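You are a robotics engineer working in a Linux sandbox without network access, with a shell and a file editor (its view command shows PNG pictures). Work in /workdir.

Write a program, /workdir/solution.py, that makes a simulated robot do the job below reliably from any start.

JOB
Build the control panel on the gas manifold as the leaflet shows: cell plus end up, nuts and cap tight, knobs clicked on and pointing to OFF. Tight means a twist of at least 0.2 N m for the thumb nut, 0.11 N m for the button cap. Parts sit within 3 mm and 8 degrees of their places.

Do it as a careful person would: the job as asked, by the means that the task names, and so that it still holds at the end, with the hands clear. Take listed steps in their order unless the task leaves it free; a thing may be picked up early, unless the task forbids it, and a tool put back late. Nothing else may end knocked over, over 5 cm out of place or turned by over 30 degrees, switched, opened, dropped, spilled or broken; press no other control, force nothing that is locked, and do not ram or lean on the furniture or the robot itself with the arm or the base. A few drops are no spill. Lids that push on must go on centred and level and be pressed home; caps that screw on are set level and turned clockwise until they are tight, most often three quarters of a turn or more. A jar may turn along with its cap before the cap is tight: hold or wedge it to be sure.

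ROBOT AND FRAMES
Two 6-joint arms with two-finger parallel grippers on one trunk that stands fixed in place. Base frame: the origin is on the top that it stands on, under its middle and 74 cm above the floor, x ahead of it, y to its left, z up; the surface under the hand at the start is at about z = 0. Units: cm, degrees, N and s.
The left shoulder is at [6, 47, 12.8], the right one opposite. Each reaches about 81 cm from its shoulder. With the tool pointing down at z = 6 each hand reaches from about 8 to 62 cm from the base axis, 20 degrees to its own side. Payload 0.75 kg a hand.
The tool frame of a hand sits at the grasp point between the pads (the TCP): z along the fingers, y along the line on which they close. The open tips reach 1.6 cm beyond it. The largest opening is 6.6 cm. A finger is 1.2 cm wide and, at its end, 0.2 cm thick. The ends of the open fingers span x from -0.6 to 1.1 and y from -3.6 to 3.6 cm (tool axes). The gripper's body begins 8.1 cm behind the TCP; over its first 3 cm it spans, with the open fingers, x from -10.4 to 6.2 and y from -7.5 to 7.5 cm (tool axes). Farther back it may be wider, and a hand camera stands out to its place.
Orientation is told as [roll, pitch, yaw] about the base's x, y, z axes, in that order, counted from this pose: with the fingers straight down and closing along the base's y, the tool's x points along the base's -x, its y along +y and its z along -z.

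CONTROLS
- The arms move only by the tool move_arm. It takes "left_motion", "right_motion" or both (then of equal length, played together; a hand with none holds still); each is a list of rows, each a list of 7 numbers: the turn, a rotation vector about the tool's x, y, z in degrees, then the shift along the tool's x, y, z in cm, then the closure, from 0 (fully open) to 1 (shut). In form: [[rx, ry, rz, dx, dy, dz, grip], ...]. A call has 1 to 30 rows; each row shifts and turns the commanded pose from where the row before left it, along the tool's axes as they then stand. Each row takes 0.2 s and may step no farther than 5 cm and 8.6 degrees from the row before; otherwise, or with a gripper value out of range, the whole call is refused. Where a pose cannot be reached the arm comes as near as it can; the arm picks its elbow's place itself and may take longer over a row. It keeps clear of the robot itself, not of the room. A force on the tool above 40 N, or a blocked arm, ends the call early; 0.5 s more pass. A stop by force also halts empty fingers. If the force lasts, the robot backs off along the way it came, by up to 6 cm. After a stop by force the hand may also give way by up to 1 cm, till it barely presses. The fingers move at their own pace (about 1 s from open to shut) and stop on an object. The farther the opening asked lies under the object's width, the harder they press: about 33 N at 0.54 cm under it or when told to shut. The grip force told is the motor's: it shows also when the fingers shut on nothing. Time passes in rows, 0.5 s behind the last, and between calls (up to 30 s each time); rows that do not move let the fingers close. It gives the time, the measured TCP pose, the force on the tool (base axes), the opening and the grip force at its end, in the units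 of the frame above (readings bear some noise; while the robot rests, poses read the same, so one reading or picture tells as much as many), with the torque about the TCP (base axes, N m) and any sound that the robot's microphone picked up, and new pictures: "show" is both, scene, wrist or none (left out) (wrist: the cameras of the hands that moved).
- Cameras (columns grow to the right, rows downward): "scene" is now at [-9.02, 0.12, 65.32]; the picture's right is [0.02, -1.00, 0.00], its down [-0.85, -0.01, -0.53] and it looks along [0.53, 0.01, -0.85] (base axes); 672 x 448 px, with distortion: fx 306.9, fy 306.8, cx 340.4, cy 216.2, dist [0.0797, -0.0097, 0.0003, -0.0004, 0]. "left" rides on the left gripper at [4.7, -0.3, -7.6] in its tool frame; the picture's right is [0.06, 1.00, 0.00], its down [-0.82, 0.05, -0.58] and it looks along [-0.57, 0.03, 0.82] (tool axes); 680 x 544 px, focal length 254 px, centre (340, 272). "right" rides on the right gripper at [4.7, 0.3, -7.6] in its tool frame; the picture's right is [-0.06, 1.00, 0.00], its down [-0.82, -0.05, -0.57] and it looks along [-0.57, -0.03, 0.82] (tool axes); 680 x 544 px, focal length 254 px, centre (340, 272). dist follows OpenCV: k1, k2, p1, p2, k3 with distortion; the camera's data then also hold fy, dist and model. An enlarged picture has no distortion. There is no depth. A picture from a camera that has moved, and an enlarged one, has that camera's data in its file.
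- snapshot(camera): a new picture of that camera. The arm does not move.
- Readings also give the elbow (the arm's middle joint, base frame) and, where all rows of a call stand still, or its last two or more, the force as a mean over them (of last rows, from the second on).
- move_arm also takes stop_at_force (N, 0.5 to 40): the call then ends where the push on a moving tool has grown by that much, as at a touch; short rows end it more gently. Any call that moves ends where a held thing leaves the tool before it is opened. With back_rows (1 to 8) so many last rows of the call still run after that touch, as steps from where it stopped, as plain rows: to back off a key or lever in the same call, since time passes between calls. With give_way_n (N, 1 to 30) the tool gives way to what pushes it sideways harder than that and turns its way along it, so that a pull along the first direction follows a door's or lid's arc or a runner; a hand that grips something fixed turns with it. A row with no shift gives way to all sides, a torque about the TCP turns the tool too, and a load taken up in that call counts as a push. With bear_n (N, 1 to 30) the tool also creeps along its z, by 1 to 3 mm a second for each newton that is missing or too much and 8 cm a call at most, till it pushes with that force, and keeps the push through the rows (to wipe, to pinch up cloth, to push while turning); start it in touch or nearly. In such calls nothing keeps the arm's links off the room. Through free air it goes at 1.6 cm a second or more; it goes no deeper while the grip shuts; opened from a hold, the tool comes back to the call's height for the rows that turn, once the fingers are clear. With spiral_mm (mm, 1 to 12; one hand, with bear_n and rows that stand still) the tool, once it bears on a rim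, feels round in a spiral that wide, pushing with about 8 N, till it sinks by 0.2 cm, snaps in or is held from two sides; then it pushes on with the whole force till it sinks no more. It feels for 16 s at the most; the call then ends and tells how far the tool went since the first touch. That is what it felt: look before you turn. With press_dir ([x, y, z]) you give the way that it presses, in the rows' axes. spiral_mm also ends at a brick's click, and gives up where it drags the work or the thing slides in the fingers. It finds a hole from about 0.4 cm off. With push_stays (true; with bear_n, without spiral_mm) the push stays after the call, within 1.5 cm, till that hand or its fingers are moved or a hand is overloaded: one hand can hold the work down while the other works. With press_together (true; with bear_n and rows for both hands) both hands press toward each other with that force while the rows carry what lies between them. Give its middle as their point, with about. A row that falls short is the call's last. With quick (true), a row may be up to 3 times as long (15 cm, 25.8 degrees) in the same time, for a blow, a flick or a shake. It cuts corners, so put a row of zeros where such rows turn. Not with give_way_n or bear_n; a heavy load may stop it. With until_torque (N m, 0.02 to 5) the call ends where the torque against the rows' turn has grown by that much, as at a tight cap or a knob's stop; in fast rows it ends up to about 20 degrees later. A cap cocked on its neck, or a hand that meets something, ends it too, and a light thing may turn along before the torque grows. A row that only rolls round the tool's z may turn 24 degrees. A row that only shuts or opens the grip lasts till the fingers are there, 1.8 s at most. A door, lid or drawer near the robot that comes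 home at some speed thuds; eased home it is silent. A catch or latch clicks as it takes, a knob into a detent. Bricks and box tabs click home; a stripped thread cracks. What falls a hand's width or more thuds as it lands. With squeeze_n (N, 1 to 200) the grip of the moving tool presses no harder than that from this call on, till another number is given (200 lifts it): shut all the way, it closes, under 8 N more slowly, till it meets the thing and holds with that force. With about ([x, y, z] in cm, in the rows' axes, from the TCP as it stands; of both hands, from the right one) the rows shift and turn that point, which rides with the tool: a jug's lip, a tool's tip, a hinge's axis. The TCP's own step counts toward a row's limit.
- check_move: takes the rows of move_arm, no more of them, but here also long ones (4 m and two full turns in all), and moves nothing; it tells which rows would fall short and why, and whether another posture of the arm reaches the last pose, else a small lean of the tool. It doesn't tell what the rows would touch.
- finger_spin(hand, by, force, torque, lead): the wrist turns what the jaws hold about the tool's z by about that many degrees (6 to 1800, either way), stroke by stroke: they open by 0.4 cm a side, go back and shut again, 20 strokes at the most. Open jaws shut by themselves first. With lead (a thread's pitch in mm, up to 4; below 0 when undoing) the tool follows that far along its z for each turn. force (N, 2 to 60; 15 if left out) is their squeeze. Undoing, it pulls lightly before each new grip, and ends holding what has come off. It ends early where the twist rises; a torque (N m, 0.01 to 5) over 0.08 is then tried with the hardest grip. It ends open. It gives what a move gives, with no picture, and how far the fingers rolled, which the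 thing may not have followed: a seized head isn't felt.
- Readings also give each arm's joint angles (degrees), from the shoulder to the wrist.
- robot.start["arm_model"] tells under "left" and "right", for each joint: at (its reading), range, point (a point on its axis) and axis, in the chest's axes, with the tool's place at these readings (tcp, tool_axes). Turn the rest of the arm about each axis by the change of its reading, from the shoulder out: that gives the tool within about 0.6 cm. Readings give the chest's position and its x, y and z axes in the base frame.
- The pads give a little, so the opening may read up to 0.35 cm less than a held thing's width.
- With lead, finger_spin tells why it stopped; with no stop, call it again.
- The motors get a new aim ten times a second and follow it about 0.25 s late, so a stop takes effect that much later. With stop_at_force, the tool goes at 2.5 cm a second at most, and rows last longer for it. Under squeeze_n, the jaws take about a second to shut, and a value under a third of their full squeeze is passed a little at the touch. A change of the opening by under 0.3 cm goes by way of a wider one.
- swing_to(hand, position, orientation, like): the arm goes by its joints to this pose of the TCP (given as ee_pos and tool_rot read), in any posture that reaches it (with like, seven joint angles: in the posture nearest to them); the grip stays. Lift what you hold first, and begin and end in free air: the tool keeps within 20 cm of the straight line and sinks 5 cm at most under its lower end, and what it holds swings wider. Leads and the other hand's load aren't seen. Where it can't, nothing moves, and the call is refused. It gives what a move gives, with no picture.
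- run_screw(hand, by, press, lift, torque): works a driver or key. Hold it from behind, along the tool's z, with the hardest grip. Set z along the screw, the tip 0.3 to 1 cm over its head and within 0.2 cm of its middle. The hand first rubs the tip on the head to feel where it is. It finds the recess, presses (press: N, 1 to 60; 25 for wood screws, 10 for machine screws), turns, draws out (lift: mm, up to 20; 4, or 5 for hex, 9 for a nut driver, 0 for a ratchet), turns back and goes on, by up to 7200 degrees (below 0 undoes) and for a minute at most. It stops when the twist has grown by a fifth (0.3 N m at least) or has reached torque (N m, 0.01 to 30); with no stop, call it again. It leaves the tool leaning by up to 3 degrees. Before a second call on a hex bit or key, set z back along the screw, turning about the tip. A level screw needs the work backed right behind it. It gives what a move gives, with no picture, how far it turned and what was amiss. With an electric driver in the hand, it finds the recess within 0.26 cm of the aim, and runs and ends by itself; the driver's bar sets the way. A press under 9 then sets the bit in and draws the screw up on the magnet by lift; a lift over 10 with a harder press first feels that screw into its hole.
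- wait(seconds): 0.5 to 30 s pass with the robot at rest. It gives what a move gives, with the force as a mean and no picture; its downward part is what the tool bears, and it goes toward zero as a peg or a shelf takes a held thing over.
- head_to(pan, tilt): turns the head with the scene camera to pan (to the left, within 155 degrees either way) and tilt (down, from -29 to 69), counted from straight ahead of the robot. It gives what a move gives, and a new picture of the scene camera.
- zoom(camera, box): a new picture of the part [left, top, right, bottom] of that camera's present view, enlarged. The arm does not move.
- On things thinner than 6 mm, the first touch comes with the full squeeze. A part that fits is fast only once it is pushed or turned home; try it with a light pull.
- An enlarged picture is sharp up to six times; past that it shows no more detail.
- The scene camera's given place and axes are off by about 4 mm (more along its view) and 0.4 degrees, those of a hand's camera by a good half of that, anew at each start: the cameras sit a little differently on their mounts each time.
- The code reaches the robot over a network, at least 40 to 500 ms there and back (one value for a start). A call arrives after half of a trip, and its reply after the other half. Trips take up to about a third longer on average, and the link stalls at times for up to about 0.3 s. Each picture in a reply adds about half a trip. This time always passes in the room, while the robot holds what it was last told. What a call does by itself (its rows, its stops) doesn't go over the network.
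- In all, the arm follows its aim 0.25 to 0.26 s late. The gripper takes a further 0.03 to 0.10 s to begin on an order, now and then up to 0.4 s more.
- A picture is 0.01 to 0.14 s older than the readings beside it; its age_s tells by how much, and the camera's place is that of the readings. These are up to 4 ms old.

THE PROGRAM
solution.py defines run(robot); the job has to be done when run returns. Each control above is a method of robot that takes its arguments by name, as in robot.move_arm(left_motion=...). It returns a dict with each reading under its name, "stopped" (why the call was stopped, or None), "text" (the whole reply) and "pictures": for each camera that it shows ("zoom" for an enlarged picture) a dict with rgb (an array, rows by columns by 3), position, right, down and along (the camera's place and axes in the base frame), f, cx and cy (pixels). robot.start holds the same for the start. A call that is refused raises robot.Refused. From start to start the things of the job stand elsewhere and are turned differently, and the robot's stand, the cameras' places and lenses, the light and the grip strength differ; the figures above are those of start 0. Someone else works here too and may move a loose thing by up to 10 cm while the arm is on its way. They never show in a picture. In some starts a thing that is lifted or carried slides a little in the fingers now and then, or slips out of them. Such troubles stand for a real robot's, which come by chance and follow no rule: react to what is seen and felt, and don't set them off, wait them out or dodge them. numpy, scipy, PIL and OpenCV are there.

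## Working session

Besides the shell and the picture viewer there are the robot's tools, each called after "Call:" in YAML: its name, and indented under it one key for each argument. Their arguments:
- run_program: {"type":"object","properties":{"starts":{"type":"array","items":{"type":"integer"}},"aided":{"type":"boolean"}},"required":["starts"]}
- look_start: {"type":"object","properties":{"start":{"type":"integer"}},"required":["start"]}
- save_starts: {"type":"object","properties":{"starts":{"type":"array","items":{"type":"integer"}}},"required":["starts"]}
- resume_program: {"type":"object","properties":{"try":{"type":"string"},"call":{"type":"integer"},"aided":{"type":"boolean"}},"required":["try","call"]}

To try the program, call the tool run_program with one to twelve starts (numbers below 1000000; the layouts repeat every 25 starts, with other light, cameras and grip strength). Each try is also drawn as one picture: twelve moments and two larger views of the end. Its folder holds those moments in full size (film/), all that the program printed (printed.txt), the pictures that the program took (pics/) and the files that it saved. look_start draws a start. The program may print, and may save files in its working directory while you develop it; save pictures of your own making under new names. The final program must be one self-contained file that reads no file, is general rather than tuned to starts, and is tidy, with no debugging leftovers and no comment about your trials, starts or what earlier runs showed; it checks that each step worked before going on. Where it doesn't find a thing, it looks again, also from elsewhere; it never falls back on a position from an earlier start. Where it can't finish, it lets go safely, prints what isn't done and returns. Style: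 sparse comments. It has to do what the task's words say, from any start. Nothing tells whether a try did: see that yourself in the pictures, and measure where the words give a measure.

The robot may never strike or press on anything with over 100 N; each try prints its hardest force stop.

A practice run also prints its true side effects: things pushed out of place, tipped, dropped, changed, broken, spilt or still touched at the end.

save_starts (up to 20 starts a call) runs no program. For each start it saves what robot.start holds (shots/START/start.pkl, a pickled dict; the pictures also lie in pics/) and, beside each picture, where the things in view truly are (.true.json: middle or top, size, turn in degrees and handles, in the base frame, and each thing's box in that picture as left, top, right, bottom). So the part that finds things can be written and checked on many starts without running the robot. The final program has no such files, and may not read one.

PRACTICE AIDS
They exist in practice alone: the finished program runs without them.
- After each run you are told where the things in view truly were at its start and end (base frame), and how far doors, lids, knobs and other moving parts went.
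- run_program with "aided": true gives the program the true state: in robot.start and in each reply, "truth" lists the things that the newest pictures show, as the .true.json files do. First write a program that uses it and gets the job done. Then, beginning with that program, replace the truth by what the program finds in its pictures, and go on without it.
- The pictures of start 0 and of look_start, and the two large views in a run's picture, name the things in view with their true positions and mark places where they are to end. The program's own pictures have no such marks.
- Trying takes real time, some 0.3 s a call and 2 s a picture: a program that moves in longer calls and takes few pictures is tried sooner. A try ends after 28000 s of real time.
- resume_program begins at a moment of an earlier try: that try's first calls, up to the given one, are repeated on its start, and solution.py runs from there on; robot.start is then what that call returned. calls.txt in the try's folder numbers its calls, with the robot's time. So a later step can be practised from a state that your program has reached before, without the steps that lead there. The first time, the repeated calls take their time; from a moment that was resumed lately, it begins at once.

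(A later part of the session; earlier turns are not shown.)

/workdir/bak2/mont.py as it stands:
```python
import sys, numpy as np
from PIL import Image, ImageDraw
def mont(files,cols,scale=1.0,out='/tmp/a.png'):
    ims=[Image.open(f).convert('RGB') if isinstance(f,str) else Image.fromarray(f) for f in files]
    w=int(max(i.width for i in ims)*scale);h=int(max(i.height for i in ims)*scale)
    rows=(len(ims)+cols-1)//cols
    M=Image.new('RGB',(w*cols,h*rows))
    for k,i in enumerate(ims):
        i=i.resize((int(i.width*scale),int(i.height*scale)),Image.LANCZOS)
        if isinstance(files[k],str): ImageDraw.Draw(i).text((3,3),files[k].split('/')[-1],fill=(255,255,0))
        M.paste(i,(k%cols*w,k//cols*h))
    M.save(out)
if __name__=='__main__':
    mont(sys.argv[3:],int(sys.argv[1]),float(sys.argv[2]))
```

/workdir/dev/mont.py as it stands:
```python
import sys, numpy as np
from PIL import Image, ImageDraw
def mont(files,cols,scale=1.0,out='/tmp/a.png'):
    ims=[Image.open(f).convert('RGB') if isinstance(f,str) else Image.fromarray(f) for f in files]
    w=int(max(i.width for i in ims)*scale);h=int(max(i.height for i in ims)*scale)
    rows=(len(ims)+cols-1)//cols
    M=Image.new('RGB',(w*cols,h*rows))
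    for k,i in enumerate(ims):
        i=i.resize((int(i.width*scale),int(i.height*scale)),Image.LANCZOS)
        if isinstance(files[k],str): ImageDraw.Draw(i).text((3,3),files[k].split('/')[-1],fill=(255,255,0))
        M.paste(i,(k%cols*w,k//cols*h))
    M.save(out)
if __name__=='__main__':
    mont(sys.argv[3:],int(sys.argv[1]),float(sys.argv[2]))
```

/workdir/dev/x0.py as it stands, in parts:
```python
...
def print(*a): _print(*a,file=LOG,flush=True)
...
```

View /tmp/b.png

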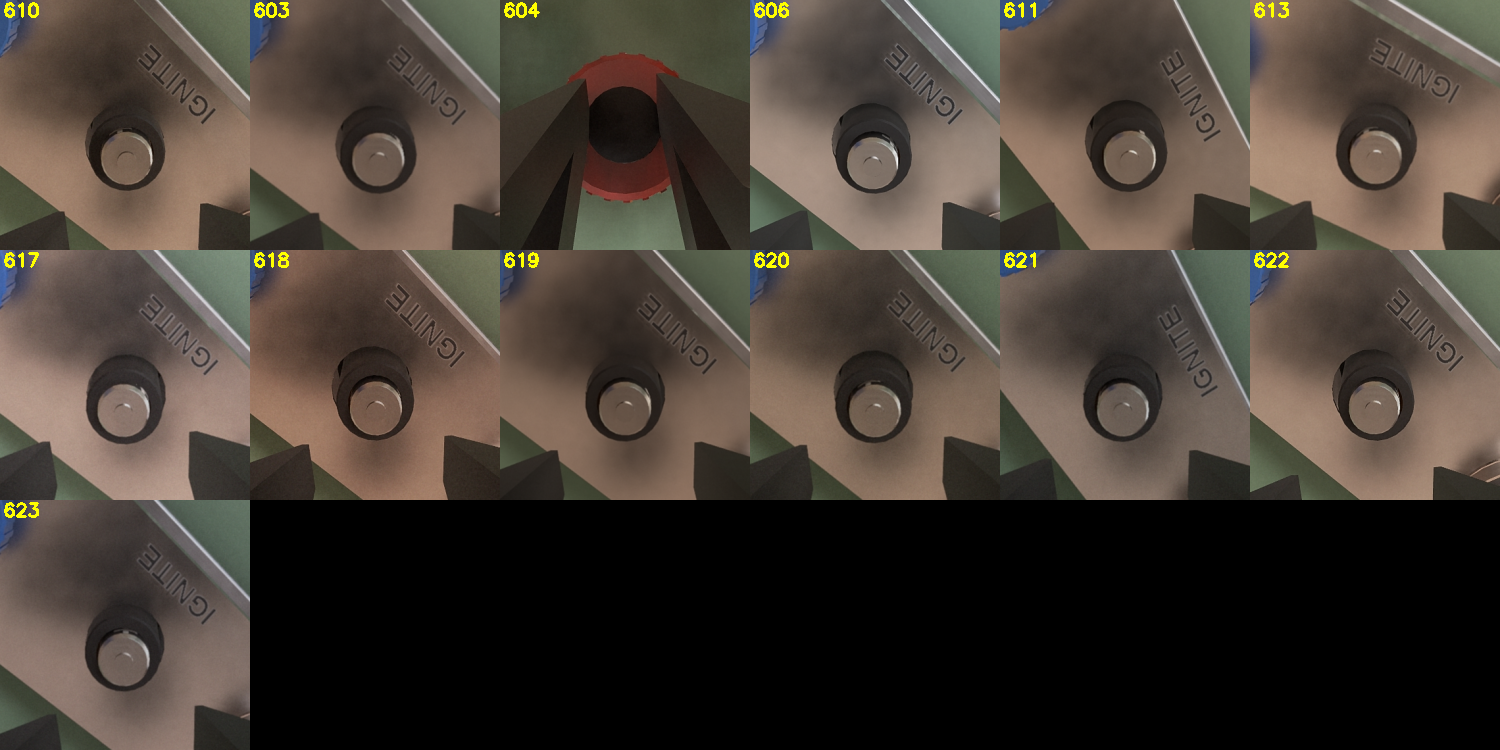

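View /tmp/a.png

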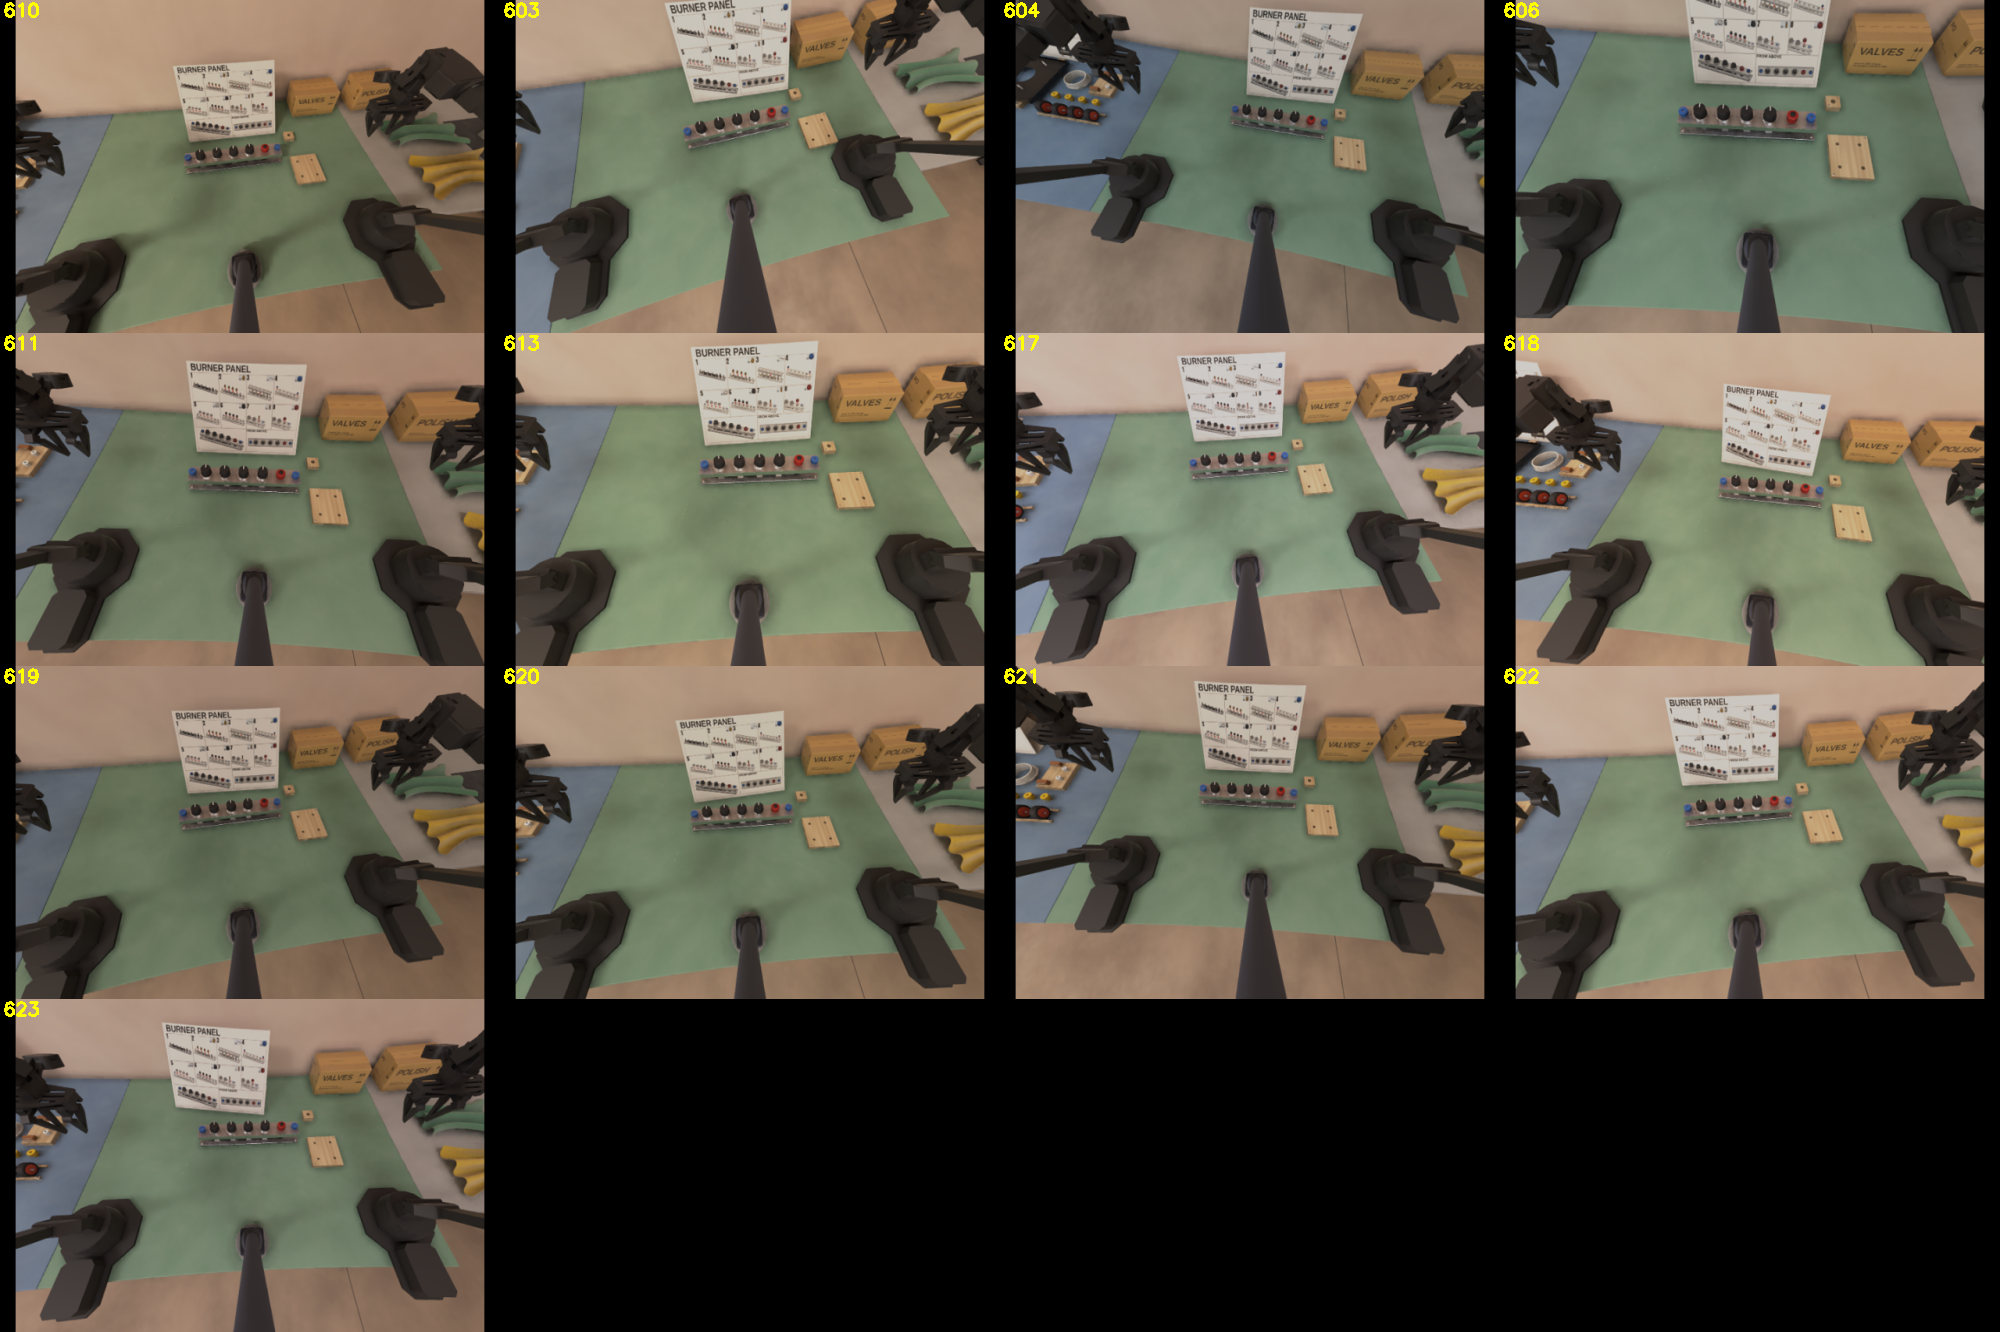

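View /workdir/runs/043_start622/film.png

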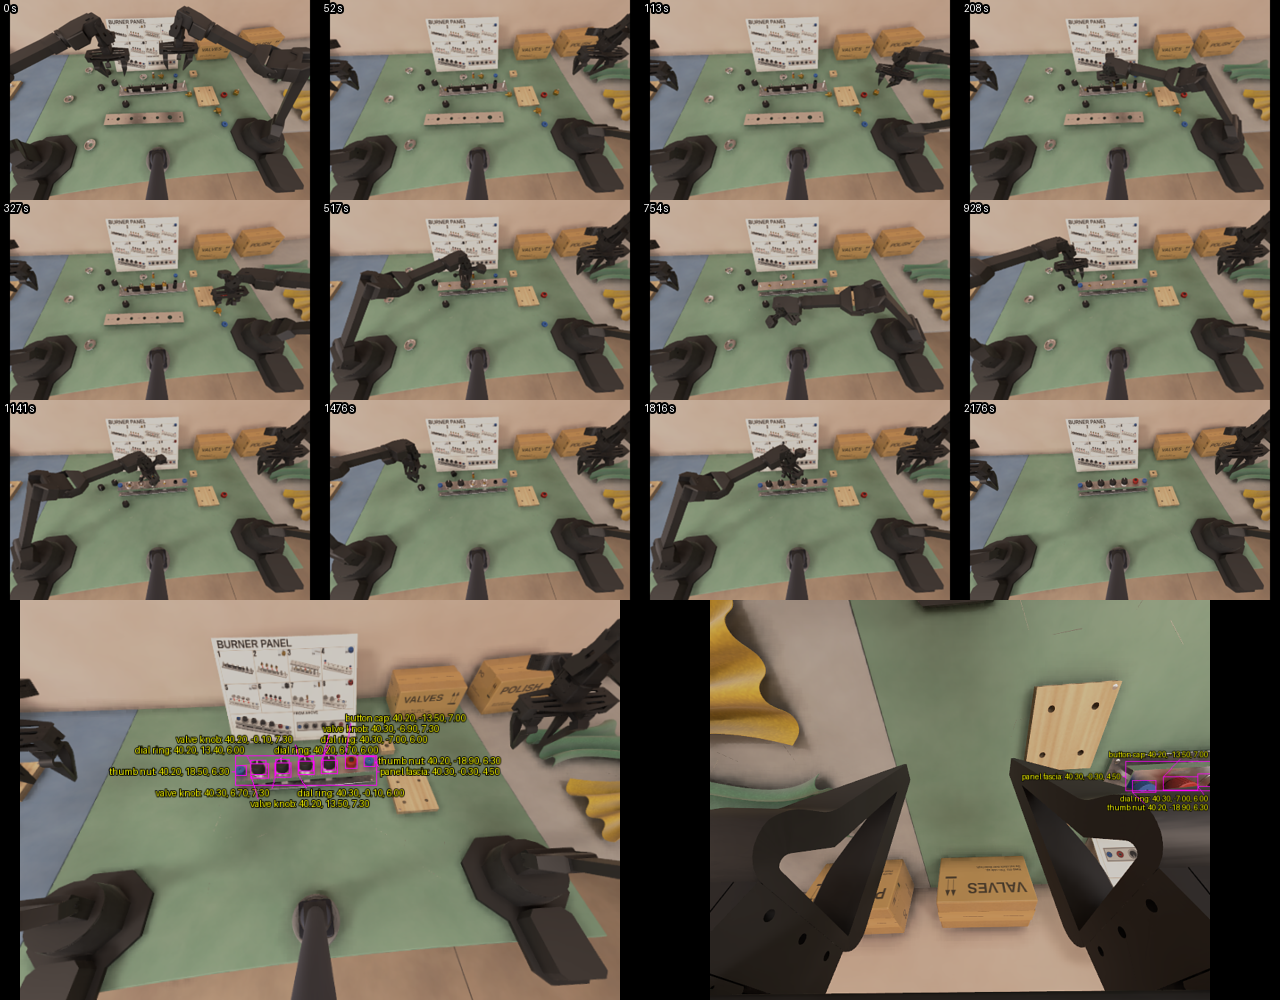

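```bash
cd /workdir/dev && python3 mont.py 8 0.33 $(ls ../runs/043_start604/pics/*_zoom.png | awk -F/ '{split($NF,a,"_"); print a[1], $0}' | sort -n | tail -24 | cut -d' ' -f2); cat ../runs/04[23]_start*/printed.txt | sed 's/stopped in row [0-9]* ([a-z]* hand)//' | sort | uniq -c | sort -rn; cd ..; grep -n "open(\|pickle\|truth\|import os\|sleep" solution.py; grep -n "#" solution.py | grep -v "# ---"; grep -c "print(" solution.py; rm -rf __pycache__
```

```text
     24 The panel is built.
      8 Setback: : the held thing left the tool; the commanded pose is now the measured one.
      4 Setback: the thumb nut is not where it was.
      2 Setback: the knob is not where it was.
      2 Setback: the knob has turned in the hand.
      2 Setback: the cell is not where it was.
      2 Setback while putting down: the knob cannot be set level as it is held.
      1 Setback: the valve is not where it was.
      1 Setback: the manifold does not look as it should.
      1 Setback: the knob does not go in.
      1 Setback: the grip missed the valve.
      1 Setback: the fascia does not go in.
298:# The manifold's frame lies on the mat under its middle, x to the rear (OFF), y to the gas inlet.
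664:# Joints: waist, shoulder, elbow, forearm roll, wrist pitch, wrist roll.
1428:        self.setbacks = (Trouble, robot.Refused, ValueError)  # a fit may break down on a bad picture
1700:            squared = thing.kind is VALVE and abs(arm.width - 2.33) < 0.15  # its body has spun flat against the pads
4
```

View /tmp/a.png

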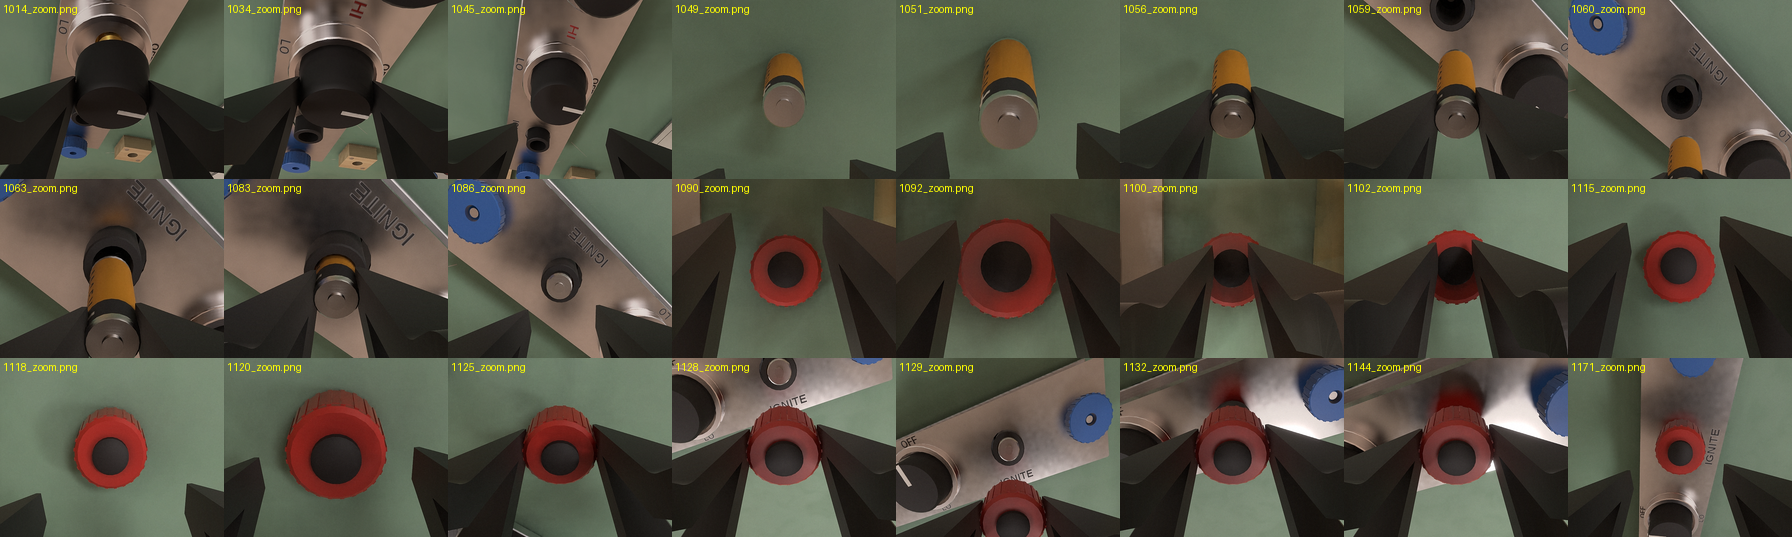

